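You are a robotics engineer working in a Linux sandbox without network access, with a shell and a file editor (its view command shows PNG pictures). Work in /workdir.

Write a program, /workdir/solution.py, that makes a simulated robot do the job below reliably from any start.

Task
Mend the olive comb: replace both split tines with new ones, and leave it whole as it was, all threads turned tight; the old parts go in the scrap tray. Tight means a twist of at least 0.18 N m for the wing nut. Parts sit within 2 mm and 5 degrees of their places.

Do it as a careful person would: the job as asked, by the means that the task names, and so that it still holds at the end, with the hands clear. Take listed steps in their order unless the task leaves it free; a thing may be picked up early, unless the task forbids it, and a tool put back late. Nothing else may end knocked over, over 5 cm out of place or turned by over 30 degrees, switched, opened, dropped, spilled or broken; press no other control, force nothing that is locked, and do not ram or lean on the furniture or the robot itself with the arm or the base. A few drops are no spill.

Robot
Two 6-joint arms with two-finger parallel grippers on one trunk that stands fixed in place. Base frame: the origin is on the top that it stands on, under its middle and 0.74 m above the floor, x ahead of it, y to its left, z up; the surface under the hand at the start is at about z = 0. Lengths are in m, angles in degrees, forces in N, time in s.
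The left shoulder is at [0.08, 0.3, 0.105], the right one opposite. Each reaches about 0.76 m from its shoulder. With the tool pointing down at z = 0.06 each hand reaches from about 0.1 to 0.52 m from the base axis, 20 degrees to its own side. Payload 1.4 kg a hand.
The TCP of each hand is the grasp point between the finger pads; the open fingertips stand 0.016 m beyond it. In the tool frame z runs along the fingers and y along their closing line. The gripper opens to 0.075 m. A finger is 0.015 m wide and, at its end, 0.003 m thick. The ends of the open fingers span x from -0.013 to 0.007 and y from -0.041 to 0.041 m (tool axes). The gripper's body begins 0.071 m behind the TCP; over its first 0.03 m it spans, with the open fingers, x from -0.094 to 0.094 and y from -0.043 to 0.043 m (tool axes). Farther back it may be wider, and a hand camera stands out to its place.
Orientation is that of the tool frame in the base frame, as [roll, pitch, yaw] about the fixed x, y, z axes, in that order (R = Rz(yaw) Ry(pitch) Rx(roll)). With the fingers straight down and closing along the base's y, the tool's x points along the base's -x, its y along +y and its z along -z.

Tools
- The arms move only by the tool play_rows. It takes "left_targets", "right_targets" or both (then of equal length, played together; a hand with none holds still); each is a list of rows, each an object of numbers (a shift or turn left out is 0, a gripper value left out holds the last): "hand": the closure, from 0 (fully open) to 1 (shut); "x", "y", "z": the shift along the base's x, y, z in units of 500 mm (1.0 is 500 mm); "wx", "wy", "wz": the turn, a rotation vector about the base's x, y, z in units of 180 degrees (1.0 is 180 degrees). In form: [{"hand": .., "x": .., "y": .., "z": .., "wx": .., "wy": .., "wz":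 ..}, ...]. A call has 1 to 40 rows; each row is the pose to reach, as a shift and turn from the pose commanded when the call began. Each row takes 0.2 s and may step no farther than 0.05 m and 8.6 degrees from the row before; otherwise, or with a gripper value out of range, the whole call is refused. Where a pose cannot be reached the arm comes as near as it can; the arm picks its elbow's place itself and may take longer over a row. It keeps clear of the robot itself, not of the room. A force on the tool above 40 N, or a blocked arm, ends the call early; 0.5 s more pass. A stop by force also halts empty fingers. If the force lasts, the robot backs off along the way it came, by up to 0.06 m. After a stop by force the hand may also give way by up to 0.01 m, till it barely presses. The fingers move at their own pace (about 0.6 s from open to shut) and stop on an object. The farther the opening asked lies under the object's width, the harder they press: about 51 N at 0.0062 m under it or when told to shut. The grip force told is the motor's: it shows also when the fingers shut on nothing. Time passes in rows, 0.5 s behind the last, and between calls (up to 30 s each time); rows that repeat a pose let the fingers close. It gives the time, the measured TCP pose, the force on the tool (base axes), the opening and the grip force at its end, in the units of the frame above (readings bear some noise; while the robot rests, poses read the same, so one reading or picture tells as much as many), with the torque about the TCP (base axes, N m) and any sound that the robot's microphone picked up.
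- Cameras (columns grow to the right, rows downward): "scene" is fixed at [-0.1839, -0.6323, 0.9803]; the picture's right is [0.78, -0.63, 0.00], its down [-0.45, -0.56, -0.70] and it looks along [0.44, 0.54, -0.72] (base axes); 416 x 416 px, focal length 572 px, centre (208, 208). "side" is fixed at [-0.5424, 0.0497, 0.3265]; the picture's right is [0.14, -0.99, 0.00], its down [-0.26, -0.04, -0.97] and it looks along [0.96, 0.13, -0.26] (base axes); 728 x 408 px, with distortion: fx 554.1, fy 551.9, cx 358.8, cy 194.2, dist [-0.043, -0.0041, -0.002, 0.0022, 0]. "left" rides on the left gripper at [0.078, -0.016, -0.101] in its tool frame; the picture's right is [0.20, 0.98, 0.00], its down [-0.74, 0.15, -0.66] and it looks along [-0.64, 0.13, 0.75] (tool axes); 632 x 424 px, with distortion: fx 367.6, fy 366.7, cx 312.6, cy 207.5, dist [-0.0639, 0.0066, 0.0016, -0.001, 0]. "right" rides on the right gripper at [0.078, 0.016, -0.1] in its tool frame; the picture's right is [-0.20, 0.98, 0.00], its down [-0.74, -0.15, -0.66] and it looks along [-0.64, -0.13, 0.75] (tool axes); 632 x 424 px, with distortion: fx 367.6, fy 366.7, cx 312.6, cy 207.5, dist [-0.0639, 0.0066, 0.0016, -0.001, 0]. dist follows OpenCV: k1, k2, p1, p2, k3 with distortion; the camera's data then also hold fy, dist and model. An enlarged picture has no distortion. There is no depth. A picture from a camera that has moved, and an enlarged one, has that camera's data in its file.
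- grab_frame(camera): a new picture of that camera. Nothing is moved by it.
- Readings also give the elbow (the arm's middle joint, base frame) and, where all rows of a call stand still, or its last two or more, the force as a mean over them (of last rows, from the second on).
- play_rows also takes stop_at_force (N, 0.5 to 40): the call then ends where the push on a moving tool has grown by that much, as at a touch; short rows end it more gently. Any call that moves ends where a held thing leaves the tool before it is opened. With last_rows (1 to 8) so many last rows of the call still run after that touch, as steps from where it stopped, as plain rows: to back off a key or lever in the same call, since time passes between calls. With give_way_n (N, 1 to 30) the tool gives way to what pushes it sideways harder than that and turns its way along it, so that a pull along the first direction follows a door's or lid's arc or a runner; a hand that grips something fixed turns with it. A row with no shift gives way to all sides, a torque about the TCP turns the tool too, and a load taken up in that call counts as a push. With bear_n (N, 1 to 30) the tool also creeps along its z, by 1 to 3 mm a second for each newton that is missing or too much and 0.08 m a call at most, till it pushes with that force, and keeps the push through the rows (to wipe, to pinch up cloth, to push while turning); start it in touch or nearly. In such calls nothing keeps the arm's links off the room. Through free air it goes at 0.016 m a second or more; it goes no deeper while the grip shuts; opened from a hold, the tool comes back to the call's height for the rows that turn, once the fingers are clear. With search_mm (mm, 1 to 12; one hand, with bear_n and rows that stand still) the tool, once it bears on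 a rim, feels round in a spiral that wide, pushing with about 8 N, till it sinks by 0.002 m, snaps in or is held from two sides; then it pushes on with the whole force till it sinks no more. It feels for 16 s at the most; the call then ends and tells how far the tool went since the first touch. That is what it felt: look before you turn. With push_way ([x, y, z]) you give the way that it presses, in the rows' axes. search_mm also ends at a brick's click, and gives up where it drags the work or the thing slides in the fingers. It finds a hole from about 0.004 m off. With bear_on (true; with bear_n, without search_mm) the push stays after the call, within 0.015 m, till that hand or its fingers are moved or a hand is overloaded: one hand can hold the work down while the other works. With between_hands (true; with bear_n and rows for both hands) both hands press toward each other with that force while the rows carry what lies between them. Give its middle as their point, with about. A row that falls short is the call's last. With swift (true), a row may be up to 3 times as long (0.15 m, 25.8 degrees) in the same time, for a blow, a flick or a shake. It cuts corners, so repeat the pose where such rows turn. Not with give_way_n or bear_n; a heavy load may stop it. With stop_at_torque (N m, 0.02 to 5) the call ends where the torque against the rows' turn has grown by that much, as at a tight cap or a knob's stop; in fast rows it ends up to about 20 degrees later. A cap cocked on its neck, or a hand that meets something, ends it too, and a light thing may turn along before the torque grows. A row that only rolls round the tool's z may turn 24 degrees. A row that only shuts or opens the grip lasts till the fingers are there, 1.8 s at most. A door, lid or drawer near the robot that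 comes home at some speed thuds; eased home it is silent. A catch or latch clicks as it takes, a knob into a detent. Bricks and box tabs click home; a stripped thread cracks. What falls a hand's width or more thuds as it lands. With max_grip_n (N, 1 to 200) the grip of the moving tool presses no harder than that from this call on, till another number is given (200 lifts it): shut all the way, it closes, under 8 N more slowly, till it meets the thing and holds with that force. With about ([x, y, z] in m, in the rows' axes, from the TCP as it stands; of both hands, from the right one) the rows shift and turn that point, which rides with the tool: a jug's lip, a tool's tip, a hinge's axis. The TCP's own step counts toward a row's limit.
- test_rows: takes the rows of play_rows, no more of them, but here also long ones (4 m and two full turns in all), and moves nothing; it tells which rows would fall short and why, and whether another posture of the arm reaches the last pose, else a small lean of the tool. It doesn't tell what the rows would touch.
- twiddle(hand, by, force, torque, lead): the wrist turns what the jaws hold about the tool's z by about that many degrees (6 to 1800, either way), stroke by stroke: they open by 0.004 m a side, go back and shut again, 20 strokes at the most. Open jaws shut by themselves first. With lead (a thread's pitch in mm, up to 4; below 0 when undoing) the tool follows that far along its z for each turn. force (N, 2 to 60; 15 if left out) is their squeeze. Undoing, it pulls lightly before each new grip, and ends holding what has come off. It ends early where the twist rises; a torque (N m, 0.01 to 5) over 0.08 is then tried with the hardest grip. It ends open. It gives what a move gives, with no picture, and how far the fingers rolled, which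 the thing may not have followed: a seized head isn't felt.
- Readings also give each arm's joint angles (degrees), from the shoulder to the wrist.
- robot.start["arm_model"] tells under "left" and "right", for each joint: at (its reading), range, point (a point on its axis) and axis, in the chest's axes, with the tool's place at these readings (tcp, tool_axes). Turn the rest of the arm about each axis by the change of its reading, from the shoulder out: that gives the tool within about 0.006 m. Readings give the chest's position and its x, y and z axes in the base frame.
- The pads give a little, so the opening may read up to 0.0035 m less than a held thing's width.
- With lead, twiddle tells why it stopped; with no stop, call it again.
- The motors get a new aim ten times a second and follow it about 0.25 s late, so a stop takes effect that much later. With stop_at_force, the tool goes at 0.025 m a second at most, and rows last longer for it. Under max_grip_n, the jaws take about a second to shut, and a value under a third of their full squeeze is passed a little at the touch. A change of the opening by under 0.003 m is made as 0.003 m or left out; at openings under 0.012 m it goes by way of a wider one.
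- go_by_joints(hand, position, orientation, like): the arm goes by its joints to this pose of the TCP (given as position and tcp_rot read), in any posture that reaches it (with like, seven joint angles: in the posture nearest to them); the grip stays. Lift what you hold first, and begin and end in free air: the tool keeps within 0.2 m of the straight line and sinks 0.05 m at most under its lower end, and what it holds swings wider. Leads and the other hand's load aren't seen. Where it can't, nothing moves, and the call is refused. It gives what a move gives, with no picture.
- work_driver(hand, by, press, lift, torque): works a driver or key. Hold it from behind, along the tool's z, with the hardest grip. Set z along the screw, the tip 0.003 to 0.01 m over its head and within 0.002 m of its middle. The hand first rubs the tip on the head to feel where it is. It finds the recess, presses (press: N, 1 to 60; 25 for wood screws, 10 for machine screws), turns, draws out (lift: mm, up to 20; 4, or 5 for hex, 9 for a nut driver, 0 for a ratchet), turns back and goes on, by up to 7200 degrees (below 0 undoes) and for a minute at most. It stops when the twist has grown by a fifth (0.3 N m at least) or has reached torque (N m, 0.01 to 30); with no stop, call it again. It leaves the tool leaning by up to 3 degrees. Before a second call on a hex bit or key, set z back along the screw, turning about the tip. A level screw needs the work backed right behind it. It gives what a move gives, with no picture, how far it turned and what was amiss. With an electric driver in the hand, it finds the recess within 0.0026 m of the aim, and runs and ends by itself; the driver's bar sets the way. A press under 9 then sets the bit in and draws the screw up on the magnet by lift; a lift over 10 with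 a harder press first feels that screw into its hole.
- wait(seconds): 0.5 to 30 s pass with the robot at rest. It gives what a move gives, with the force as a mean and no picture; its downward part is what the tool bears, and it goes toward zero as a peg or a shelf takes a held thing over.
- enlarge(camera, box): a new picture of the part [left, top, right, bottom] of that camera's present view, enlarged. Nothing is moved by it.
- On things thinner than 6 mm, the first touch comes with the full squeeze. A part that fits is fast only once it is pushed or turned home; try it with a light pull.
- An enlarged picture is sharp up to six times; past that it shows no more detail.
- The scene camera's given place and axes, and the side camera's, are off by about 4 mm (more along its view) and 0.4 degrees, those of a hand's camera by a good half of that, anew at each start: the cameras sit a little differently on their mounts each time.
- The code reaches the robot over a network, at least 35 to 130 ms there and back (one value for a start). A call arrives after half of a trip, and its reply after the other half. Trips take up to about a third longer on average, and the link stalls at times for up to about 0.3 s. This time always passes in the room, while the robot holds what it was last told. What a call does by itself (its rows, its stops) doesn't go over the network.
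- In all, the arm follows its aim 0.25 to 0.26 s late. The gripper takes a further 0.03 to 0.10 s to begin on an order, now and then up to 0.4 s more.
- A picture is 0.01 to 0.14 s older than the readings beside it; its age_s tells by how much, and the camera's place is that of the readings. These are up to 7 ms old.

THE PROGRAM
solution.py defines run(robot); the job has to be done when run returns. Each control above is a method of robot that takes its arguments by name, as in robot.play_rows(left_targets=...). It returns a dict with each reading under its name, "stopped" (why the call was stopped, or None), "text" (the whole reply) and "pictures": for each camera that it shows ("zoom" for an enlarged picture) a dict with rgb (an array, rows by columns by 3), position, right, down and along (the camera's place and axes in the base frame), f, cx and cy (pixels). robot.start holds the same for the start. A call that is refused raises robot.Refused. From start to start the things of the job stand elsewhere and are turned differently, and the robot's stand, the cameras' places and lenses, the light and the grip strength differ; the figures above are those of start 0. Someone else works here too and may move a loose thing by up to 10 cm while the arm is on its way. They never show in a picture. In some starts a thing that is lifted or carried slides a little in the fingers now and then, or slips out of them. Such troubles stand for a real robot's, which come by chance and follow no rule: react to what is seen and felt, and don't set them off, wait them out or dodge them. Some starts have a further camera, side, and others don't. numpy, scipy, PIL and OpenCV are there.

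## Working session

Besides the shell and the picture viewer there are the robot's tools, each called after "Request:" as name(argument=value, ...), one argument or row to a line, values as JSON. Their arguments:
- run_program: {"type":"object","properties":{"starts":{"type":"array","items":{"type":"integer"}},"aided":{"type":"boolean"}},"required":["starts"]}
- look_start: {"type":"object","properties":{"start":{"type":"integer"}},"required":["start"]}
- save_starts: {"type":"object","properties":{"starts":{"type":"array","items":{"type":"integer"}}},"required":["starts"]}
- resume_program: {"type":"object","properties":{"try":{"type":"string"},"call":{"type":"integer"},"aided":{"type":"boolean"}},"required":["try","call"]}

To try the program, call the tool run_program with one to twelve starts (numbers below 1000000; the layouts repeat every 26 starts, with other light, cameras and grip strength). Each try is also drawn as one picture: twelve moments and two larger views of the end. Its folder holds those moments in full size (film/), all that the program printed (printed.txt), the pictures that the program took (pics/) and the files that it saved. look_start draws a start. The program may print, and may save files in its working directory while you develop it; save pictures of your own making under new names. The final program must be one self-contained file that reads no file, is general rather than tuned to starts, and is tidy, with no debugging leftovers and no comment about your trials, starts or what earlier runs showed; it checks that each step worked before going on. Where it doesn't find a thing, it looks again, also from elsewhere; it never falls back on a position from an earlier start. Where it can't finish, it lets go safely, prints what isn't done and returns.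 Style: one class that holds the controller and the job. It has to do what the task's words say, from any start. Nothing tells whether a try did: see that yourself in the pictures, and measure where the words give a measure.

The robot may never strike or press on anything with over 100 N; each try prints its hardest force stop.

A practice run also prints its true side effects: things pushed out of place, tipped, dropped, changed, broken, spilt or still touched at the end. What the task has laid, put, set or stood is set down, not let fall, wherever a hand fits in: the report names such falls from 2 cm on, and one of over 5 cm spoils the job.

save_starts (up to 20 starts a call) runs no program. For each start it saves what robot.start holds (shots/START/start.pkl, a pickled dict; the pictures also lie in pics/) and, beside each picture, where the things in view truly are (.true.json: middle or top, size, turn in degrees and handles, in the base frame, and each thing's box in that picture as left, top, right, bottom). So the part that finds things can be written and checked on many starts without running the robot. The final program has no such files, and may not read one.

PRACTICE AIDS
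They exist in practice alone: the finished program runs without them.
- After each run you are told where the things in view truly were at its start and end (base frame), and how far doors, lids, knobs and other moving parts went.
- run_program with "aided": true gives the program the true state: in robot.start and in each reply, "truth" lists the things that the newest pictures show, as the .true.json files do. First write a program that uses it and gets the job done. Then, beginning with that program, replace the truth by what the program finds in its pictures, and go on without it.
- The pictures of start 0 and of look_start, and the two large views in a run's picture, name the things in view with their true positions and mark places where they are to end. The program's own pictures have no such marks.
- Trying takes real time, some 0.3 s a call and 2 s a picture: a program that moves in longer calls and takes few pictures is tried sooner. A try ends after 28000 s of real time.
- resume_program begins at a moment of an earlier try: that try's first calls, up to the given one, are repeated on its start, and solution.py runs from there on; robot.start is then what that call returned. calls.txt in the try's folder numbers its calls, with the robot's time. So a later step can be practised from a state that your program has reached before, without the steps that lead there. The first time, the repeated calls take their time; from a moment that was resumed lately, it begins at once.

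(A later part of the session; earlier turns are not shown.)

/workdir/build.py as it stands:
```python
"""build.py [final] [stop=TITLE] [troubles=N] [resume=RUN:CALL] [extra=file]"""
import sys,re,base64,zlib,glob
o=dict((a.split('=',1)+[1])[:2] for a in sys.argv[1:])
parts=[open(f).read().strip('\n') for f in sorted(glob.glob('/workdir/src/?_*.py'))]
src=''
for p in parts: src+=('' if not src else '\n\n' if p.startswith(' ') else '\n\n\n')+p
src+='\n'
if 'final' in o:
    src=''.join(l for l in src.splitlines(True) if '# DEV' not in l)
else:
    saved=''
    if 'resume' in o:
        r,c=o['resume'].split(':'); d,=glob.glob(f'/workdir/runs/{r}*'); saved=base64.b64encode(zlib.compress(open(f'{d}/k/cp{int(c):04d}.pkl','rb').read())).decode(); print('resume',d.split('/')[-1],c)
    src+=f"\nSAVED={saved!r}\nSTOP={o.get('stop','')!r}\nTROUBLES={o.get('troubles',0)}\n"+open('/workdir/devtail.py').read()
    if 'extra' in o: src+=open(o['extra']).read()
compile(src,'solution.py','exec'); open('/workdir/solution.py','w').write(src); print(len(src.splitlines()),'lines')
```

Request:
resume_program(
  try="047_start632",
  call=234,
)

```text
start 632: the program ran to its end; ended at 466 s after 37 calls; force stops 0; side effects: none; picture: runs/051_start632/film.png
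truly, at the start (base frame, m): olive comb middle [0.363, 0.114, 0.026], turned -154.0 degrees; tine middle [0.469, 0.165, 0.058], turned -154.0 degrees; tine middle [0.594, 0.417, 0.054], turned -135.0 degrees; tine middle [0.426, 0.144, 0.058], turned -154.0 degrees; tine middle [0.404, 0.134, 0.058], turned -154.0 degrees; tine middle [0.559, 0.382, 0.054], turned -135.0 degrees; tine middle [0.361, 0.113, 0.058], turned -154.0 degrees; keeper bar middle [0.415, 0.139, 0.036], turned -154.0 degrees; wing nut middle [0.51, 0.185, 0.053], turned -154.0 degrees; wing nut middle [0.32, 0.094, 0.053], turned -154.0 degrees; split tine middle [0.447, 0.155, 0.058], turned -154.0 degrees; split tine middle [0.382, 0.124, 0.058], turned -154.0 degrees; scrap tray top [0.195, -0.143, 0.004], turned -129.0 degrees; scrap tray middle [0.195, -0.143, 0.014], turned -129.0 degrees; leaflet middle [0.609, 0.044, 0.133], turned -141.0 degrees
truly, at the end (base frame, m): olive comb middle [0.343, 0.126, 0.026], turned -143.0 degrees; tine middle [0.437, 0.197, 0.058], turned -140.0 degrees; tine middle [0.594, 0.417, 0.054], turned -135.0 degrees; tine middle [0.399, 0.168, 0.058], turned -145.0 degrees; tine middle [0.38, 0.154, 0.058], turned -145.0 degrees; tine middle [0.559, 0.382, 0.054], turned -135.0 degrees; tine middle [0.341, 0.125, 0.058], turned -135.0 degrees; keeper bar middle [0.155, 0.161, 0.006], turned 63.0 degrees; wing nut middle [0.319, 0.227, 0.011], turned -140.0 degrees; wing nut middle [0.389, 0.29, 0.011], turned 157.0 degrees; split tine middle [0.162, -0.121, 0.01], turned 12.0 degrees; split tine middle [0.185, -0.196, 0.01], turned 166.0 degrees; scrap tray top [0.195, -0.143, 0.004], turned -129.0 degrees; scrap tray middle [0.195, -0.143,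 0.014], turned -129.0 degrees; leaflet middle [0.609, 0.044, 0.133], turned -141.0 degrees
Trouble: body (replayed)
stopped for study
```

```bash
cd /workdir && grep -v match runs/051_start632/log.txt | cut -c1-160; python3 build.py final; awk 'length>100' solution.py; python3 -m pyflakes solution.py 2>&1 | head; cat mockall.sh; grep -n "test_rows\|def go_by" mock.py
```

```text
234 417 ===== scrap split tine 2 cpu 0
234 417 TROUBLE RuntimeError: body (replayed) ['insist', 'scrap']
237 418 closed on tine 2 10.4
238 418 edge 0.0 False
240 421 put tine 2 lean 78 cost 2.5
247 431 closed on tine 2 10.4
253 437 COUNT 0 1
253 437 ===== scrap split tine 5 cpu 2
253 437 pick tine 5 left cost 8.3 rank 0
258 447 closed on tine 5 9.5
260 449 closed on tine 5 10.3
260 449 put tine 5 lean 72 cost 3.0
265 456 closed on tine 5 10.3
271 466 COUNT 1 2
271 466 ===== fit the first spare cpu 6
271 466 ===== end
2485 lines
python3.13: No module named pyflakes
cd /workdir; for s in ${@:-$(seq 0 25)}; do echo $s; done | xargs -P2 -I{} sh -c 'OMP_NUM_THREADS=1 timeout 250 python3 mock.py {} > /tmp/mock_{}.txt 2>&1 || echo "{} timeout/crash" >> /tmp/mock_{}.txt'
for s in ${@:-$(seq 0 25)}; do grep -v "^The comb" /tmp/mock_$s.txt | uniq | tail -4| cut -c1-200; done
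9:    def go_by_joints(s,hand,position,orientation,like): s.t+=1; s.set(hand,s.m.reading(hand)); return s.st
```

```bash
cd /workdir && rm -rf src_051 && cp -r src src_051 && cp solution.py final_051.py && python3 build.py troubles=60 && df -h . | tail -1
```

```text
2596 lines
/dev/vda        252G   17G   65G  21% /
```

Request:
run_program(
  starts=[650,651,652,653,654,655,656,657,658,659,660,661],
)

```text
start 650: the program ran to its end; ended at 814 s after 569 calls; force stops 0; side effects: none; picture: runs/052_start650/film.png
truly, at the start (base frame, m): olive comb middle [0.341, 0.258, 0.026], turned -140.0 degrees; tine middle [0.431, 0.334, 0.058], turned -140.0 degrees; tine middle [0.594, 0.417, 0.054], turned -135.0 degrees; tine middle [0.394, 0.303, 0.058], turned -140.0 degrees; tine middle [0.376, 0.288, 0.058], turned -140.0 degrees; tine middle [0.559, 0.382, 0.054], turned -135.0 degrees; tine middle [0.339, 0.257, 0.058], turned -140.0 degrees; keeper bar middle [0.385, 0.295, 0.036], turned -140.0 degrees; wing nut middle [0.466, 0.363, 0.053], turned -140.0 degrees; wing nut middle [0.304, 0.228, 0.053], turned -140.0 degrees; split tine middle [0.413, 0.318, 0.058], turned -140.0 degrees; split tine middle [0.358, 0.272, 0.058], turned -140.0 degrees; scrap tray top [0.163, -0.101, 0.004], turned -162.0 degrees; leaflet middle [0.505, 0.054, 0.133], turned -150.0 degrees; scrap tray middle [0.163, -0.101, 0.014], turned -162.0 degrees
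truly, at the end (base frame, m): olive comb middle [0.325, 0.27, 0.026], turned -145.0 degrees; tine middle [0.422, 0.338, 0.058], turned -135.0 degrees; tine middle [0.402, 0.324, 0.058], turned 170.0 degrees; tine middle [0.382, 0.31, 0.058], turned -148.0 degrees; tine middle [0.363, 0.296, 0.058], turned -157.0 degrees; tine middle [0.343, 0.282, 0.058], turned 144.0 degrees; tine middle [0.324, 0.269, 0.058], turned -160.0 degrees; keeper bar middle [0.373, 0.303, 0.036], turned -145.0 degrees; wing nut middle [0.458, 0.364, 0.053], turned 47.0 degrees; wing nut middle [0.286, 0.243, 0.053], turned -178.0 degrees; split tine middle [0.169, -0.133, 0.01], turned 100.0 degrees; split tine middle [0.151, -0.069, 0.01], turned 134.0 degrees; scrap tray top [0.163, -0.101, 0.004], turned -162.0 degrees; scrap tray middle [0.163, -0.101, 0.014], turned -162.0 degrees; leaflet middle [0.505, 0.054, 0.133], turned -150.0 degrees
The comb is mended.

start 651: the program ran to its end; ended at 949 s after 650 calls; force stops 0; side effects: none; picture: runs/052_start651/film.png
truly, at the start (base frame, m): olive comb middle [0.219, 0.046, 0.026], turned -128.0 degrees; tine middle [0.292, 0.139, 0.058], turned -128.0 degrees; tine middle [0.225, 0.315, 0.054], turned -90.0 degrees; tine middle [0.262, 0.101, 0.058], turned -128.0 degrees; tine middle [0.248, 0.082, 0.058], turned -128.0 degrees; tine middle [0.225, 0.265, 0.054], turned -90.0 degrees; tine middle [0.218, 0.045, 0.058], turned -128.0 degrees; keeper bar middle [0.255, 0.092, 0.036], turned -128.0 degrees; wing nut middle [0.32, 0.174, 0.053], turned -128.0 degrees; wing nut middle [0.19, 0.009, 0.053], turned -128.0 degrees; split tine middle [0.277, 0.12, 0.058], turned -128.0 degrees;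 split tine middle [0.233, 0.064, 0.058], turned -128.0 degrees; scrap tray top [0.24, -0.379, 0.004], turned -72.0 degrees; scrap tray middle [0.24, -0.379, 0.014], turned -72.0 degrees; leaflet middle [0.526, -0.059, 0.133], turned -94.0 degrees
truly, at the end (base frame, m): olive comb middle [0.226, 0.051, 0.026], turned -128.0 degrees; tine middle [0.298, 0.144, 0.058], turned -127.0 degrees; tine middle [0.284, 0.125, 0.058], turned -98.0 degrees; tine middle [0.269, 0.106, 0.058], turned -128.0 degrees; tine middle [0.254, 0.087, 0.058], turned -128.0 degrees; tine middle [0.239, 0.068, 0.058], turned -142.0 degrees; tine middle [0.225, 0.049, 0.058], turned -129.0 degrees; keeper bar middle [0.261, 0.096, 0.036], turned -128.0 degrees; wing nut middle [0.326, 0.179, 0.053], turned -148.0 degrees; wing nut middle [0.197, 0.014, 0.053], turned 104.0 degrees; split tine middle [0.227, -0.36, 0.01], turned 119.0 degrees; split tine middle [0.235, -0.391, 0.01], turned 135.0 degrees; scrap tray top [0.24, -0.379, 0.004], turned -72.0 degrees; leaflet middle [0.526, -0.059, 0.133], turned -94.0 degrees; scrap tray middle [0.24, -0.379, 0.014], turned -72.0 degrees
Trouble: the right arm comes too near the robot's body
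The comb is mended.

start 652: the program ran to its end; ended at 940 s after 623 calls; force stops 0; side effects: none; picture: runs/052_start652/film.png
truly, at the start (base frame, m): olive comb middle [0.416, -0.003, 0.026], turned -94.0 degrees; tine middle [0.425, 0.115, 0.058], turned -94.0 degrees; tine middle [0.275, 0.165, 0.054], turned -90.0 degrees; tine middle [0.421, 0.067, 0.058], turned -94.0 degrees; tine middle [0.419, 0.043, 0.058], turned -94.0 degrees; tine middle [0.275, 0.115, 0.054], turned -90.0 degrees; tine middle [0.416, -0.005, 0.058], turned -94.0 degrees; keeper bar middle [0.42, 0.055, 0.036], turned -94.0 degrees; wing nut middle [0.428, 0.159, 0.053], turned -94.0 degrees; wing nut middle [0.412, -0.05, 0.053], turned -94.0 degrees; split tine middle [0.423, 0.091, 0.058], turned -94.0 degrees; split tine middle [0.417, 0.019, 0.058], turned -94.0 degrees; scrap tray top [0.193, -0.506, 0.004], turned -97.0 degrees; leaflet middle [0.598, -0.147, 0.133], turned -96.0 degrees; scrap tray middle [0.193, -0.506, 0.014], turned -97.0 degrees
truly, at the end (base frame, m): olive comb middle [0.414, 0.0, 0.026], turned -93.0 degrees; tine middle [0.421, 0.118, 0.058], turned -108.0 degrees; tine middle [0.419, 0.094, 0.058], turned -78.0 degrees; tine middle [0.418, 0.069, 0.058], turned -110.0 degrees; tine middle [0.417, 0.046, 0.058], turned -97.0 degrees; tine middle [0.415, 0.022, 0.058], turned -150.0 degrees; tine middle [0.414, -0.002, 0.058], turned -86.0 degrees; keeper bar middle [0.417, 0.058, 0.036], turned -93.0 degrees; wing nut middle [0.423, 0.162, 0.053], turned 16.0 degrees; wing nut middle [0.411, -0.047, 0.053], turned -144.0 degrees; split tine middle [0.185, -0.5, 0.01], turned 105.0 degrees; split tine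 middle [0.196, -0.517, 0.01], turned -62.0 degrees; scrap tray top [0.193, -0.506, 0.004], turned -97.0 degrees; scrap tray middle [0.193, -0.506, 0.014], turned -97.0 degrees; leaflet middle [0.598, -0.147, 0.133], turned -96.0 degrees
The comb is mended.

start 653: the program ran to its end; ended at 891 s after 606 calls; force stops 0; side effects: none; picture: runs/052_start653/film.png
truly, at the start (base frame, m): olive comb middle [0.321, 0.122, 0.026], turned -159.0 degrees; tine middle [0.43, 0.165, 0.058], turned -159.0 degrees; tine middle [0.523, 0.346, 0.054], turned -135.0 degrees; tine middle [0.386, 0.147, 0.058], turned -159.0 degrees; tine middle [0.363, 0.138, 0.058], turned -159.0 degrees; tine middle [0.488, 0.311, 0.054], turned -135.0 degrees; tine middle [0.319, 0.121, 0.058], turned -159.0 degrees; keeper bar middle [0.375, 0.143, 0.036], turned -159.0 degrees; wing nut middle [0.472, 0.181, 0.053], turned -159.0 degrees; wing nut middle [0.277, 0.104, 0.053], turned -159.0 degrees; split tine middle [0.408, 0.156, 0.058], turned -159.0 degrees; split tine middle [0.341, 0.13, 0.058], turned -159.0 degrees; scrap tray top [0.142, -0.107, 0.004], turned -134.0 degrees; scrap tray middle [0.142, -0.107, 0.014], turned -134.0 degrees; leaflet middle [0.545, -0.081, 0.133], turned -130.0 degrees
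truly, at the end (base frame, m): olive comb middle [0.316, 0.132, 0.026], turned -160.0 degrees; tine middle [0.427, 0.172, 0.058], turned -154.0 degrees; tine middle [0.404, 0.164, 0.058], turned 138.0 degrees; tine middle [0.382, 0.156, 0.058], turned -160.0 degrees; tine middle [0.359, 0.147, 0.058], turned -161.0 degrees; tine middle [0.337, 0.139, 0.058], turned 153.0 degrees; tine middle [0.314, 0.131, 0.058], turned -169.0 degrees; keeper bar middle [0.371, 0.151, 0.036], turned -161.0 degrees; wing nut middle [0.469, 0.187, 0.053], turned 25.0 degrees; wing nut middle [0.271, 0.116, 0.053], turned 131.0 degrees; split tine middle [0.138, -0.102, 0.01], turned 119.0 degrees; split tine middle [0.175, -0.142, 0.01], turned -49.0 degrees; scrap tray top [0.142, -0.107, 0.004], turned -134.0 degrees; scrap tray middle [0.142, -0.107, 0.014], turned -134.0 degrees; leaflet middle [0.545, -0.081, 0.133], turned -130.0 degrees
The comb is mended.

start 654: the program ran to its end; ended at 904 s after 644 calls; force stops 0; side effects: none; picture: runs/052_start654/film.png
truly, at the start (base frame, m): olive comb middle [0.329, 0.002, 0.026], turned -93.0 degrees; tine middle [0.336, 0.119, 0.058], turned -93.0 degrees; tine middle [0.275, 0.265, 0.054], turned -90.0 degrees; tine middle [0.333, 0.072, 0.058], turned -93.0 degrees; tine middle [0.331, 0.048, 0.058], turned -93.0 degrees; tine middle [0.275, 0.215, 0.054], turned -90.0 degrees; tine middle [0.329, 0.0, 0.058], turned -93.0 degrees; keeper bar middle [0.332, 0.06, 0.036], turned -93.0 degrees; wing nut middle [0.338, 0.164, 0.053], turned -93.0 degrees; wing nut middle [0.326, -0.045, 0.053], turned -93.0 degrees; split tine middle [0.334, 0.096, 0.058], turned -93.0 degrees; split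 tine middle [0.33, 0.024, 0.058], turned -93.0 degrees; scrap tray top [0.35, -0.386, 0.004], turned -85.0 degrees; scrap tray middle [0.35, -0.386, 0.014], turned -85.0 degrees; leaflet middle [0.554, -0.053, 0.133], turned -102.0 degrees
truly, at the end (base frame, m): olive comb middle [0.322, 0.005, 0.026], turned -92.0 degrees; tine middle [0.326, 0.123, 0.058], turned -96.0 degrees; tine middle [0.323, 0.027, 0.058], turned -96.0 degrees; tine middle [0.325, 0.075, 0.058], turned -94.0 degrees; tine middle [0.324, 0.051, 0.058], turned -93.0 degrees; tine middle [0.326, 0.099, 0.058], turned -76.0 degrees; tine middle [0.322, 0.003, 0.058], turned -97.0 degrees; keeper bar middle [0.325, 0.063, 0.036], turned -92.0 degrees; wing nut middle [0.328, 0.168, 0.053], turned 98.0 degrees; wing nut middle [0.321, -0.042, 0.052], turned -90.0 degrees; split tine middle [0.364, -0.39, 0.01], turned 158.0 degrees; split tine middle [0.332, -0.377, 0.01], turned -60.0 degrees; scrap tray top [0.35, -0.386, 0.004], turned -85.0 degrees; scrap tray middle [0.35, -0.386, 0.014], turned -85.0 degrees
Trouble: the left arm fell short: stopped in row 5 (left hand): the held thing left the tool; the commanded pose is now the measured one
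The comb is mended.

start 655: the program ran to its end; ended at 971 s after 662 calls; force stops 0; side effects: none; picture: runs/052_start655/film.png
truly, at the start (base frame, m): olive comb middle [0.236, 0.16, 0.026], turned -167.0 degrees; tine middle [0.351, 0.187, 0.058], turned -167.0 degrees; tine middle [0.559, 0.382, 0.054], turned -135.0 degrees; tine middle [0.304, 0.176, 0.058], turned -167.0 degrees; tine middle [0.281, 0.17, 0.058], turned -167.0 degrees; tine middle [0.523, 0.346, 0.054], turned -135.0 degrees; tine middle [0.234, 0.159, 0.058], turned -167.0 degrees; keeper bar middle [0.293, 0.173, 0.036], turned -167.0 degrees; wing nut middle [0.395, 0.197, 0.053], turned -167.0 degrees; wing nut middle [0.191, 0.149, 0.053], turned -167.0 degrees; split tine middle [0.328, 0.181, 0.058], turned -167.0 degrees; split tine middle [0.258, 0.165, 0.058], turned -167.0 degrees; scrap tray top [0.266, -0.13, 0.004], turned -143.0 degrees; scrap tray middle [0.266, -0.13, 0.014], turned -143.0 degrees; leaflet middle [0.608, 0.015, 0.133], turned -133.0 degrees
truly, at the end (base frame, m): olive comb middle [0.235, 0.151, 0.026], turned -167.0 degrees; tine middle [0.35, 0.178, 0.058], turned -174.0 degrees; tine middle [0.256, 0.156, 0.058], turned 118.0 degrees; tine middle [0.303, 0.167, 0.058], turned -171.0 degrees; tine middle [0.28, 0.161, 0.058], turned -158.0 degrees; tine middle [0.327, 0.172, 0.058], turned 148.0 degrees; tine middle [0.233, 0.15, 0.058], turned -165.0 degrees; keeper bar middle [0.291, 0.164, 0.036], turned -167.0 degrees; wing nut middle [0.394, 0.188, 0.053], turned -104.0 degrees; wing nut middle [0.189, 0.14, 0.053], turned -99.0 degrees; split tine middle [0.269, -0.147, 0.01], turned -114.0 degrees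; split tine middle [0.301, -0.142, 0.01], turned -137.0 degrees; scrap tray top [0.266, -0.13, 0.004], turned -143.0 degrees; scrap tray middle [0.266, -0.13, 0.014], turned -143.0 degrees
The comb is mended.

start 656: the program ran to its end; ended at 848 s after 597 calls; force stops 0; side effects: none; picture: runs/052_start656/film.png
truly, at the start (base frame, m): olive comb middle [0.403, -0.051, 0.026], turned -21.0 degrees; tine middle [0.293, -0.009, 0.058], turned -21.0 degrees; tine middle [0.135, -0.025, 0.054], turned 0.0 degrees; tine middle [0.338, -0.026, 0.058], turned -21.0 degrees; tine middle [0.36, -0.035, 0.058], turned -21.0 degrees; tine middle [0.185, -0.025, 0.054], turned 0.0 degrees; tine middle [0.405, -0.052, 0.058], turned -21.0 degrees; keeper bar middle [0.349, -0.03, 0.036], turned -21.0 degrees; wing nut middle [0.251, 0.008, 0.053], turned -21.0 degrees; wing nut middle [0.447, -0.068, 0.053], turned -21.0 degrees; split tine middle [0.316, -0.017, 0.058], turned -21.0 degrees; split tine middle [0.383, -0.043, 0.058], turned -21.0 degrees; scrap tray top [0.717, -0.124, 0.004], turned 1.0 degrees; leaflet middle [0.584, 0.258, 0.133], turned 2.0 degrees; scrap tray middle [0.717, -0.124, 0.014], turned 1.0 degrees
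truly, at the end (base frame, m): olive comb middle [0.394, -0.071, 0.026], turned -29.0 degrees; tine middle [0.292, -0.013, 0.058], turned -29.0 degrees; tine middle [0.375, -0.06, 0.058], turned -15.0 degrees; tine middle [0.334, -0.037, 0.058], turned -31.0 degrees; tine middle [0.354, -0.049, 0.058], turned -36.0 degrees; tine middle [0.312, -0.025, 0.058], turned -3.0 degrees; tine middle [0.396, -0.072, 0.058], turned -31.0 degrees; keeper bar middle [0.343, -0.043, 0.036], turned -29.0 degrees; wing nut middle [0.252, 0.009, 0.053], turned 116.0 degrees; wing nut middle [0.435, -0.095, 0.053], turned 35.0 degrees; split tine middle [0.714, -0.156, 0.01], turned -111.0 degrees; split tine middle [0.684, -0.115, 0.01], turned -18.0 degrees; scrap tray top [0.717, -0.124, 0.004], turned 1.0 degrees; leaflet middle [0.584, 0.258, 0.133], turned 2.0 degrees
The comb is mended.

start 657: the program ran to its end; ended at 925 s after 613 calls; force stops 0; side effects: none; picture: runs/052_start657/film.png
truly, at the start (base frame, m): olive comb middle [0.236, 0.238, 0.026], turned -120.0 degrees; tine middle [0.295, 0.34, 0.058], turned -120.0 degrees; tine middle [0.225, 0.615, 0.054], turned -90.0 degrees; tine middle [0.271, 0.299, 0.058], turned -120.0 degrees; tine middle [0.259, 0.278, 0.058], turned -120.0 degrees; tine middle [0.225, 0.565, 0.054], turned -90.0 degrees; tine middle [0.235, 0.236, 0.058], turned -120.0 degrees; keeper bar middle [0.265, 0.288, 0.036], turned -120.0 degrees; wing nut middle [0.318, 0.379, 0.053], turned -120.0 degrees; wing nut middle [0.212, 0.197, 0.053], turned -120.0 degrees; split tine middle [0.283, 0.319, 0.058], turned -120.0 degrees; split tine middle [0.247, 0.257, 0.058], turned -120.0 degrees; scrap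 tray top [0.193, -0.039, 0.004], turned -91.0 degrees; leaflet middle [0.526, 0.344, 0.133], turned -93.0 degrees; scrap tray middle [0.193, -0.039, 0.014], turned -91.0 degrees
truly, at the end (base frame, m): olive comb middle [0.233, 0.236, 0.026], turned -121.0 degrees; tine middle [0.293, 0.338, 0.058], turned -122.0 degrees; tine middle [0.244, 0.255, 0.058], turned 179.0 degrees; tine middle [0.269, 0.297, 0.058], turned -124.0 degrees; tine middle [0.256, 0.276, 0.058], turned -118.0 degrees; tine middle [0.281, 0.317, 0.058], turned 163.0 degrees; tine middle [0.232, 0.235, 0.058], turned -123.0 degrees; keeper bar middle [0.262, 0.287, 0.036], turned -121.0 degrees; wing nut middle [0.316, 0.376, 0.053], turned -167.0 degrees; wing nut middle [0.209, 0.196, 0.053], turned -124.0 degrees; split tine middle [0.178, -0.04, 0.01], turned -45.0 degrees; split tine middle [0.21, -0.045, 0.01], turned -61.0 degrees; scrap tray top [0.193, -0.039, 0.004], turned -91.0 degrees; scrap tray middle [0.193, -0.039, 0.014], turned -91.0 degrees
The comb is mended.

start 658: the program ran to its end; ended at 949 s after 612 calls; force stops 0; side effects: none; picture: runs/052_start658/film.png
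truly, at the start (base frame, m): olive comb middle [0.363, 0.114, 0.026], turned -154.0 degrees; tine middle [0.469, 0.165, 0.058], turned -154.0 degrees; tine middle [0.594, 0.417, 0.054], turned -135.0 degrees; tine middle [0.426, 0.144, 0.058], turned -154.0 degrees; tine middle [0.404, 0.134, 0.058], turned -154.0 degrees; tine middle [0.559, 0.382, 0.054], turned -135.0 degrees; tine middle [0.361, 0.113, 0.058], turned -154.0 degrees; keeper bar middle [0.415, 0.139, 0.036], turned -154.0 degrees; wing nut middle [0.51, 0.185, 0.053], turned -154.0 degrees; wing nut middle [0.32, 0.094, 0.053], turned -154.0 degrees; split tine middle [0.447, 0.155, 0.058], turned -154.0 degrees; split tine middle [0.382, 0.124, 0.058], turned -154.0 degrees; scrap tray top [0.195, -0.143, 0.004], turned -129.0 degrees; scrap tray middle [0.195, -0.143, 0.014], turned -129.0 degrees; leaflet middle [0.609, 0.044, 0.133], turned -141.0 degrees
truly, at the end (base frame, m): olive comb middle [0.359, 0.121, 0.026], turned -154.0 degrees; tine middle [0.465, 0.173, 0.058], turned -155.0 degrees; tine middle [0.443, 0.162, 0.058], turned 174.0 degrees; tine middle [0.422, 0.152, 0.058], turned -151.0 degrees; tine middle [0.4, 0.141, 0.058], turned -153.0 degrees; tine middle [0.379, 0.131, 0.058], turned 152.0 degrees; tine middle [0.357, 0.12, 0.058], turned -157.0 degrees; keeper bar middle [0.412, 0.146, 0.036], turned -153.0 degrees; wing nut middle [0.505, 0.193, 0.053], turned -82.0 degrees; wing nut middle [0.317, 0.1, 0.053], turned 138.0 degrees; split tine middle [0.192, -0.15, 0.01], turned -116.0 degrees; split tine middle [0.163, -0.102, 0.01], turned -94.0 degrees; scrap tray top [0.195, -0.143, 0.004], turned -129.0 degrees; scrap tray middle [0.195, -0.143, 0.014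], turned -129.0 degrees
Trouble: the left arm fell short: stopped in row 5 (left hand): the held thing left the tool; the commanded pose is now the measured one
The comb is mended.

start 659: the program ran to its end; ended at 876 s after 607 calls; force stops 0; side effects: none; picture: runs/052_start659/film.png
truly, at the start (base frame, m): olive comb middle [0.318, 0.173, 0.026], turned -164.0 degrees; tine middle [0.431, 0.206, 0.058], turned -164.0 degrees; tine middle [0.594, 0.417, 0.054], turned -135.0 degrees; tine middle [0.385, 0.192, 0.058], turned -164.0 degrees; tine middle [0.362, 0.186, 0.058], turned -164.0 degrees; tine middle [0.559, 0.382, 0.054], turned -135.0 degrees; tine middle [0.316, 0.172, 0.058], turned -164.0 degrees; keeper bar middle [0.374, 0.189, 0.036], turned -164.0 degrees; wing nut middle [0.475, 0.219, 0.053], turned -164.0 degrees; wing nut middle [0.273, 0.159, 0.053], turned -164.0 degrees; split tine middle [0.408, 0.199, 0.058], turned -164.0 degrees; split tine middle [0.339, 0.179, 0.058], turned -164.0 degrees; scrap tray top [0.208, -0.138, 0.004], turned -173.0 degrees; scrap tray middle [0.208, -0.138, 0.014], turned -173.0 degrees; leaflet middle [0.684, 0.036, 0.133], turned -137.0 degrees
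truly, at the end (base frame, m): olive comb middle [0.319, 0.194, 0.026], turned -169.0 degrees; tine middle [0.436, 0.217, 0.058], turned 175.0 degrees; tine middle [0.341, 0.199, 0.058], turned 145.0 degrees; tine middle [0.388, 0.208, 0.058], turned 176.0 degrees; tine middle [0.365, 0.203, 0.058], turned 178.0 degrees; tine middle [0.412, 0.213, 0.058], turned 142.0 degrees; tine middle [0.317, 0.194, 0.058], turned 176.0 degrees; keeper bar middle [0.377, 0.206, 0.036], turned -169.0 degrees; wing nut middle [0.479, 0.226, 0.053], turned -115.0 degrees; wing nut middle [0.273, 0.185, 0.053], turned -160.0 degrees; split tine middle [0.213, -0.159, 0.01], turned -47.0 degrees; split tine middle [0.202, -0.094, 0.01], turned -108.0 degrees; scrap tray top [0.208, -0.138, 0.004], turned -173.0 degrees; scrap tray middle [0.208, -0.138, 0.014], turned -173.0 degrees
The comb is mended.

start 660: the program ran to its end; ended at 907 s after 636 calls; force stops 0; side effects: none; picture: runs/052_start660/film.png
truly, at the start (base frame, m): olive comb middle [0.387, 0.225, 0.026], turned -160.0 degrees; tine middle [0.498, 0.267, 0.058], turned -160.0 degrees; tine middle [0.594, 0.417, 0.054], turned -135.0 degrees; tine middle [0.453, 0.25, 0.058], turned -160.0 degrees; tine middle [0.43, 0.241, 0.058], turned -160.0 degrees; tine middle [0.559, 0.382, 0.054], turned -135.0 degrees; tine middle [0.385, 0.225, 0.058], turned -160.0 degrees; keeper bar middle [0.442, 0.246, 0.036], turned -160.0 degrees; wing nut middle [0.54, 0.282, 0.053], turned -160.0 degrees; wing nut middle [0.343, 0.209, 0.053], turned -160.0 degrees; split tine middle [0.475, 0.258, 0.058], turned -160.0 degrees; split tine middle [0.408, 0.233, 0.058], turned -160.0 degrees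; scrap tray top [0.178, -0.053, 0.004], turned -98.0 degrees; scrap tray middle [0.178, -0.053, 0.014], turned -98.0 degrees; leaflet middle [0.526, -0.047, 0.133], turned -138.0 degrees
truly, at the end (base frame, m): olive comb middle [0.387, 0.227, 0.026], turned -159.0 degrees; tine middle [0.497, 0.269, 0.058], turned -159.0 degrees; tine middle [0.407, 0.235, 0.058], turned -174.0 degrees; tine middle [0.452, 0.252, 0.058], turned -160.0 degrees; tine middle [0.43, 0.243, 0.058], turned -159.0 degrees; tine middle [0.475, 0.26, 0.058], turned 140.0 degrees; tine middle [0.385, 0.226, 0.058], turned -162.0 degrees; keeper bar middle [0.442, 0.247, 0.036], turned -159.0 degrees; wing nut middle [0.539, 0.285, 0.053], turned -23.0 degrees; wing nut middle [0.343, 0.21, 0.052], turned 130.0 degrees; split tine middle [0.177, -0.001, 0.01], turned 9.0 degrees; split tine middle [0.168, -0.062, 0.01], turned -49.0 degrees; scrap tray top [0.178, -0.053, 0.004], turned -98.0 degrees; scrap tray middle [0.178, -0.053, 0.014], turned -98.0 degrees; leaflet middle [0.526, -0.047, 0.133], turned -138.0 degrees
The comb is mended.

start 661: the program ran to its end; ended at 976 s after 660 calls; force stops 0; side effects: none; picture: runs/052_start661/film.png
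truly, at the start (base frame, m): olive comb middle [0.242, 0.003, 0.026], turned -74.0 degrees; tine middle [0.209, 0.116, 0.058], turned -74.0 degrees; tine middle [0.275, 0.265, 0.054], turned -90.0 degrees; tine middle [0.222, 0.07, 0.058], turned -74.0 degrees; tine middle [0.229, 0.047, 0.058], turned -74.0 degrees; tine middle [0.275, 0.215, 0.054], turned -90.0 degrees; tine middle [0.243, 0.001, 0.058], turned -74.0 degrees; keeper bar middle [0.226, 0.059, 0.036], turned -74.0 degrees; wing nut middle [0.196, 0.16, 0.053], turned -74.0 degrees; wing nut middle [0.255, -0.042, 0.053], turned -74.0 degrees; split tine middle [0.215, 0.093, 0.058], turned -74.0 degrees; split tine middle [0.236, 0.024, 0.058], turned -74.0 degrees; scrap tray top [0.324, -0.366, 0.004], turned -59.0 degrees; scrap tray middle [0.324, -0.366, 0.014], turned -59.0 degrees; leaflet middle [0.609, -0.01, 0.133], turned -91.0 degrees
truly, at the end (base frame, m): olive comb middle [0.231, 0.004, 0.026], turned -73.0 degrees; tine middle [0.196, 0.117, 0.058], turned -58.0 degrees; tine middle [0.225, 0.025, 0.058], turned -89.0 degrees; tine middle [0.21, 0.071, 0.058], turned -66.0 degrees; tine middle [0.218, 0.048, 0.058], turned -70.0 degrees; tine middle [0.203, 0.094, 0.058], turned -73.0 degrees; tine middle [0.231, 0.002, 0.058], turned -75.0 degrees; keeper bar middle [0.214, 0.06, 0.036], turned -73.0 degrees; wing nut middle [0.183, 0.16, 0.054], turned 148.0 degrees; wing nut middle [0.244, -0.041, 0.052], turned -95.0 degrees; split tine middle [0.291, -0.364, 0.01], turned 147.0 degrees; split tine middle [0.343, -0.372, 0.01], turned 128.0 degrees; scrap tray top [0.324, -0.365, 0.004], turned -59.0 degrees; scrap tray middle [0.324, -0.365, 0.014], turned -59.0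 degrees
The comb is mended.
```

```bash
cd /workdir && for d in runs/052_*; do echo "$d: $(grep 'tighten .* True' $d/log.txt | awk '{printf "[%s z%s", $4,$7; for(i=NF-3;i<=NF;i++) printf " %s",$i; printf "] "}')"; done | cut -c10-220; grep -h -A6 "TROUBLE" runs/052_start651/log.txt | cut -c1-170
```

```text
start650: [second z42.1 80:0.32 84:0.41 88:0.41,1 92:0.43] [first z42.0 72:0.32,3 76:0.35,3 80:0.36,3 84:0.36,4] 
start651: [second z41.4 64:0.40 68:0.37 72:0.33 76:0.39] [first z42.1 True 8:0.01 16:0.46,2 20:0.47,5] 
start652: [second z41.2 88:0.34,1 92:0.35 96:0.40,1 100:0.42,1] [first z42.1 42.1 True 8:0.04 16:0.53,1] 
start653: [second z41.6 120:0.38 124:0.34 128:0.40 132:0.40] [first z41.8 40:0.24,2 44:0.29,2 48:0.32,2 52:0.36,4] 
start654: [second z41.9 128:0.29,1 132:0.43,1 136:0.36,1 140:0.41,1] [first z42.2 52:0.36 56:0.37 60:0.41 64:0.46] 
start655: [second z41.6 92:0.41 96:0.41 100:0.33 104:0.37] [first z42.1 24:0.34 28:0.33,1 32:0.39,1 36:0.33,4] 
start656: [second z41.5 76:0.39,2 80:0.31,2 84:0.34,3 88:0.30,4] [first z42.0 True 8:0.04 16:0.40,3 20:0.56,6] 
start657: [second z42.3 True 8:0.22 12:0.51,1 16:0.49,4] [first z42.0 42.0 True 8:0.26 12:0.53,1] 
start658: [second z42.2 112:0.36 116:0.35 120:0.44,1 124:0.36,2] [first z42.0 16:0.28 20:0.45,1 24:0.42,1 28:0.37,4] 
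start659: [second z41.4 40:0.30 44:0.43 48:0.37 52:0.43] [first z42.0 True 8:0.29 12:0.48,3 16:0.45,7] 
start660: [second z41.9 128:0.35 132:0.36 136:0.41,1 140:0.41,3] [first z42.1 28:0.43 32:0.32,1 36:0.37,1 40:0.48,1] 
start661: [second z41.8 128:0.33,2 132:0.43,1 136:0.40,1 140:0.42,1] [first z42.0 20:0.27,2 24:0.29,2 28:0.36,3 32:0.31,5] 
241 401 TROUBLE RuntimeError: the right arm comes too near the robot's body ['insist', 'scrap', 'lay_down', 'bring', 'approach', 'settle', 'nudge', 'command', 'send']
243 403 closed on tine 5 9.6
244 403 edge 0.0 False
245 405 put tine 5 lean 72 cost 1.7
247 410 match right tine 5 q 0.60 n 112 [-0.8 -0.2 -0.2 -0.1  0.2  0. ] False
247 410 match right tine 5 q 0.60 n 111 [-1.7 -0.1 -0.6 -0.  -0.2  0. ] True
248 410 match right tray q 0.70 n 106 [-3.6 -4.8 -1.3  0.1  0.1  0. ] False
```

```bash
cd /workdir; cat probe.py | head -40; grep -h PROBE runs/035_*/log.txt | head -12 | cut -c1-260
```

```text
def truth_(s, name):
    t = s.robot.last["truth"]; t = t["things"] if isinstance(t, dict) else t
    c = [x for x in t if x["name"] == "olive comb"][0]; p = s.pose(name)[:2, 3] / 1000
    n = min([x for x in t if x["name"] == "wing nut"], key=lambda x: norm(x["centre"][:2] - p))
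    return wrap(n["yaw"] - c["yaw"]), c["yaw"]
def probe(s, name, way):
    plan = s.prepare_strokes(name, s.things[name].place[0, 3]); hand = plan.hand
    start, angle = s.grip_nut(name, plan, way, True)
    s.follow(hand, np.array([start] * 3), press=HOLD_DOWN * eased(2))
    n0, c0 = truth_(s, name); out = []; turned = 0
    while abs(turned) < min(50, abs(angle)):
        turned += way * 2
        s.follow(hand, s.screw(name, np.array([turned])) @ start, press=HOLD_DOWN)
        n, c = truth_(s, name)
        out.append("%d:%d,%d,%.2f" % (abs(turned), way * wrap(n - n0), way * wrap(c - c0), -way * s.state[hand + "_ft_torque"][2]))
        if abs(wrap(c - c0)) > 3 or abs(wrap(n - n0)) > 7: break
    s.note("PROBE", name, way, *out)
    end = s.screw(name, turned - way * 3) @ start
    s.follow(hand, np.array([end] * 3), press=np.linspace(HOLD_DOWN, 0, 3))
    s.attach(name, "comb", s.screw(name, wrap(n - n0)) @ s.pose(name))
    s.follow(hand, s.way_back(name, end, 0), NUT_OPENING)
def steps_(s):
    yield from CombMender.steps(s)
    for name in NUTS[::-1]: yield "probe " + name, probe, s, name, -1
Dev.steps = steps_
674 922 PROBE second nut -1 2:0,0,0.01 4:0,0,-0.01 6:0,0,0.05 8:0,0,0.14 10:0,0,0.10 12:1,0,0.34 14:2,0,0.42 16:3,1,0.49 18:4,1,0.48 20:6,1,0.47 22:7,2,0.55 24:9,2,0.56
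697 948 PROBE first nut -1 2:0,0,-0.05 4:0,0,-0.04 6:-1,0,-0.04 8:-1,0,0.02 10:-1,0,0.12 12:0,0,0.26 14:0,0,0.28 16:2,0,0.41 18:4,0,0.48 20:4,1,0.50 22:6,1,0.53 24:6,3,0.42 26:7,4,0.56
570 832 PROBE second nut -1 2:-1,0,-0.07 4:-1,0,-0.06 6:-1,0,-0.06 8:-1,0,0.01 10:-1,0,0.12 12:-1,0,0.27 14:1,0,0.34 16:3,0,0.35 18:4,0,0.33 20:6,1,0.33 22:7,1,0.39 24:9,1,0.38
589 851 PROBE first nut -1 2:-1,0,-0.02 4:-1,0,-0.08 6:-1,0,-0.04 8:-1,0,-0.02 10:-1,0,0.17 12:-1,0,0.33 14:0,0,0.38 16:0,1,0.40 18:0,2,0.42 20:1,4,0.40
645 922 PROBE second nut -1 2:0,0,0.02 4:0,0,0.01 6:0,0,0.02 8:0,0,0.08 10:0,0,0.10 12:0,0,0.21 14:1,0,0.25 16:3,0,0.20 18:5,0,0.26 20:7,0,0.27 22:9,0,0.29
660 941 PROBE first nut -1 2:0,0,0.03 4:0,0,0.05 6:0,0,0.11 8:0,0,0.36 10:0,0,0.45 12:0,1,0.61 14:-1,3,0.73 16:0,5,0.54
596 827 PROBE second nut -1 2:0,0,0.01 4:0,0,-0.05 6:0,0,-0.05 8:0,0,0.00 10:0,0,0.20 12:0,0,0.22 14:0,0,0.35 16:0,1,0.43 18:1,3,0.44 20:0,5,0.35
617 848 PROBE first nut -1 2:0,0,-0.04 4:0,0,-0.02 6:0,0,-0.05 8:0,0,0.03 10:0,0,0.13 12:0,0,0.26 14:2,0,0.47 16:3,0,0.38 18:5,0,0.48 20:7,0,0.39 22:9,0,0.43
647 911 PROBE second nut -1 2:0,0,0.02 4:0,0,0.00 6:0,0,0.01 8:0,0,0.13 10:0,0,0.29 12:1,0,0.42 14:2,0,0.53 16:3,1,0.52 18:4,2,0.59 20:5,3,0.50 22:6,4,0.56
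671 937 PROBE first nut -1 2:0,0,0.00 4:0,0,0.00 6:0,0,-0.02 8:0,0,0.08 10:0,0,0.13 12:0,0,0.20 14:1,0,0.36 16:1,0,0.40 18:2,0,0.48 20:4,0,0.64 22:4,2,0.47 24:6,2,0.59 26:7,3,0.58
582 824 PROBE second nut -1 2:0,0,-0.10 4:0,0,-0.11 6:0,0,-0.08 8:0,0,0.06 10:0,0,0.14 12:0,0,0.37 14:-1,1,0.39 16:0,1,0.48 18:1,3,0.52 20:1,4,0.43
603 845 PROBE first nut -1 2:-1,0,-0.08 4:0,-1,-0.07 6:0,-1,-0.02 8:0,-1,0.07 10:0,-1,0.21 12:0,0,0.37 14:0,0,0.38 16:2,0,0.44 18:4,0,0.47 20:5,0,0.49 22:7,0,0.45 24:9,0,0.48
```

```bash
cd /workdir
python3 build.py troubles=60 extra=probe.py
```

```text
2622 lines
```

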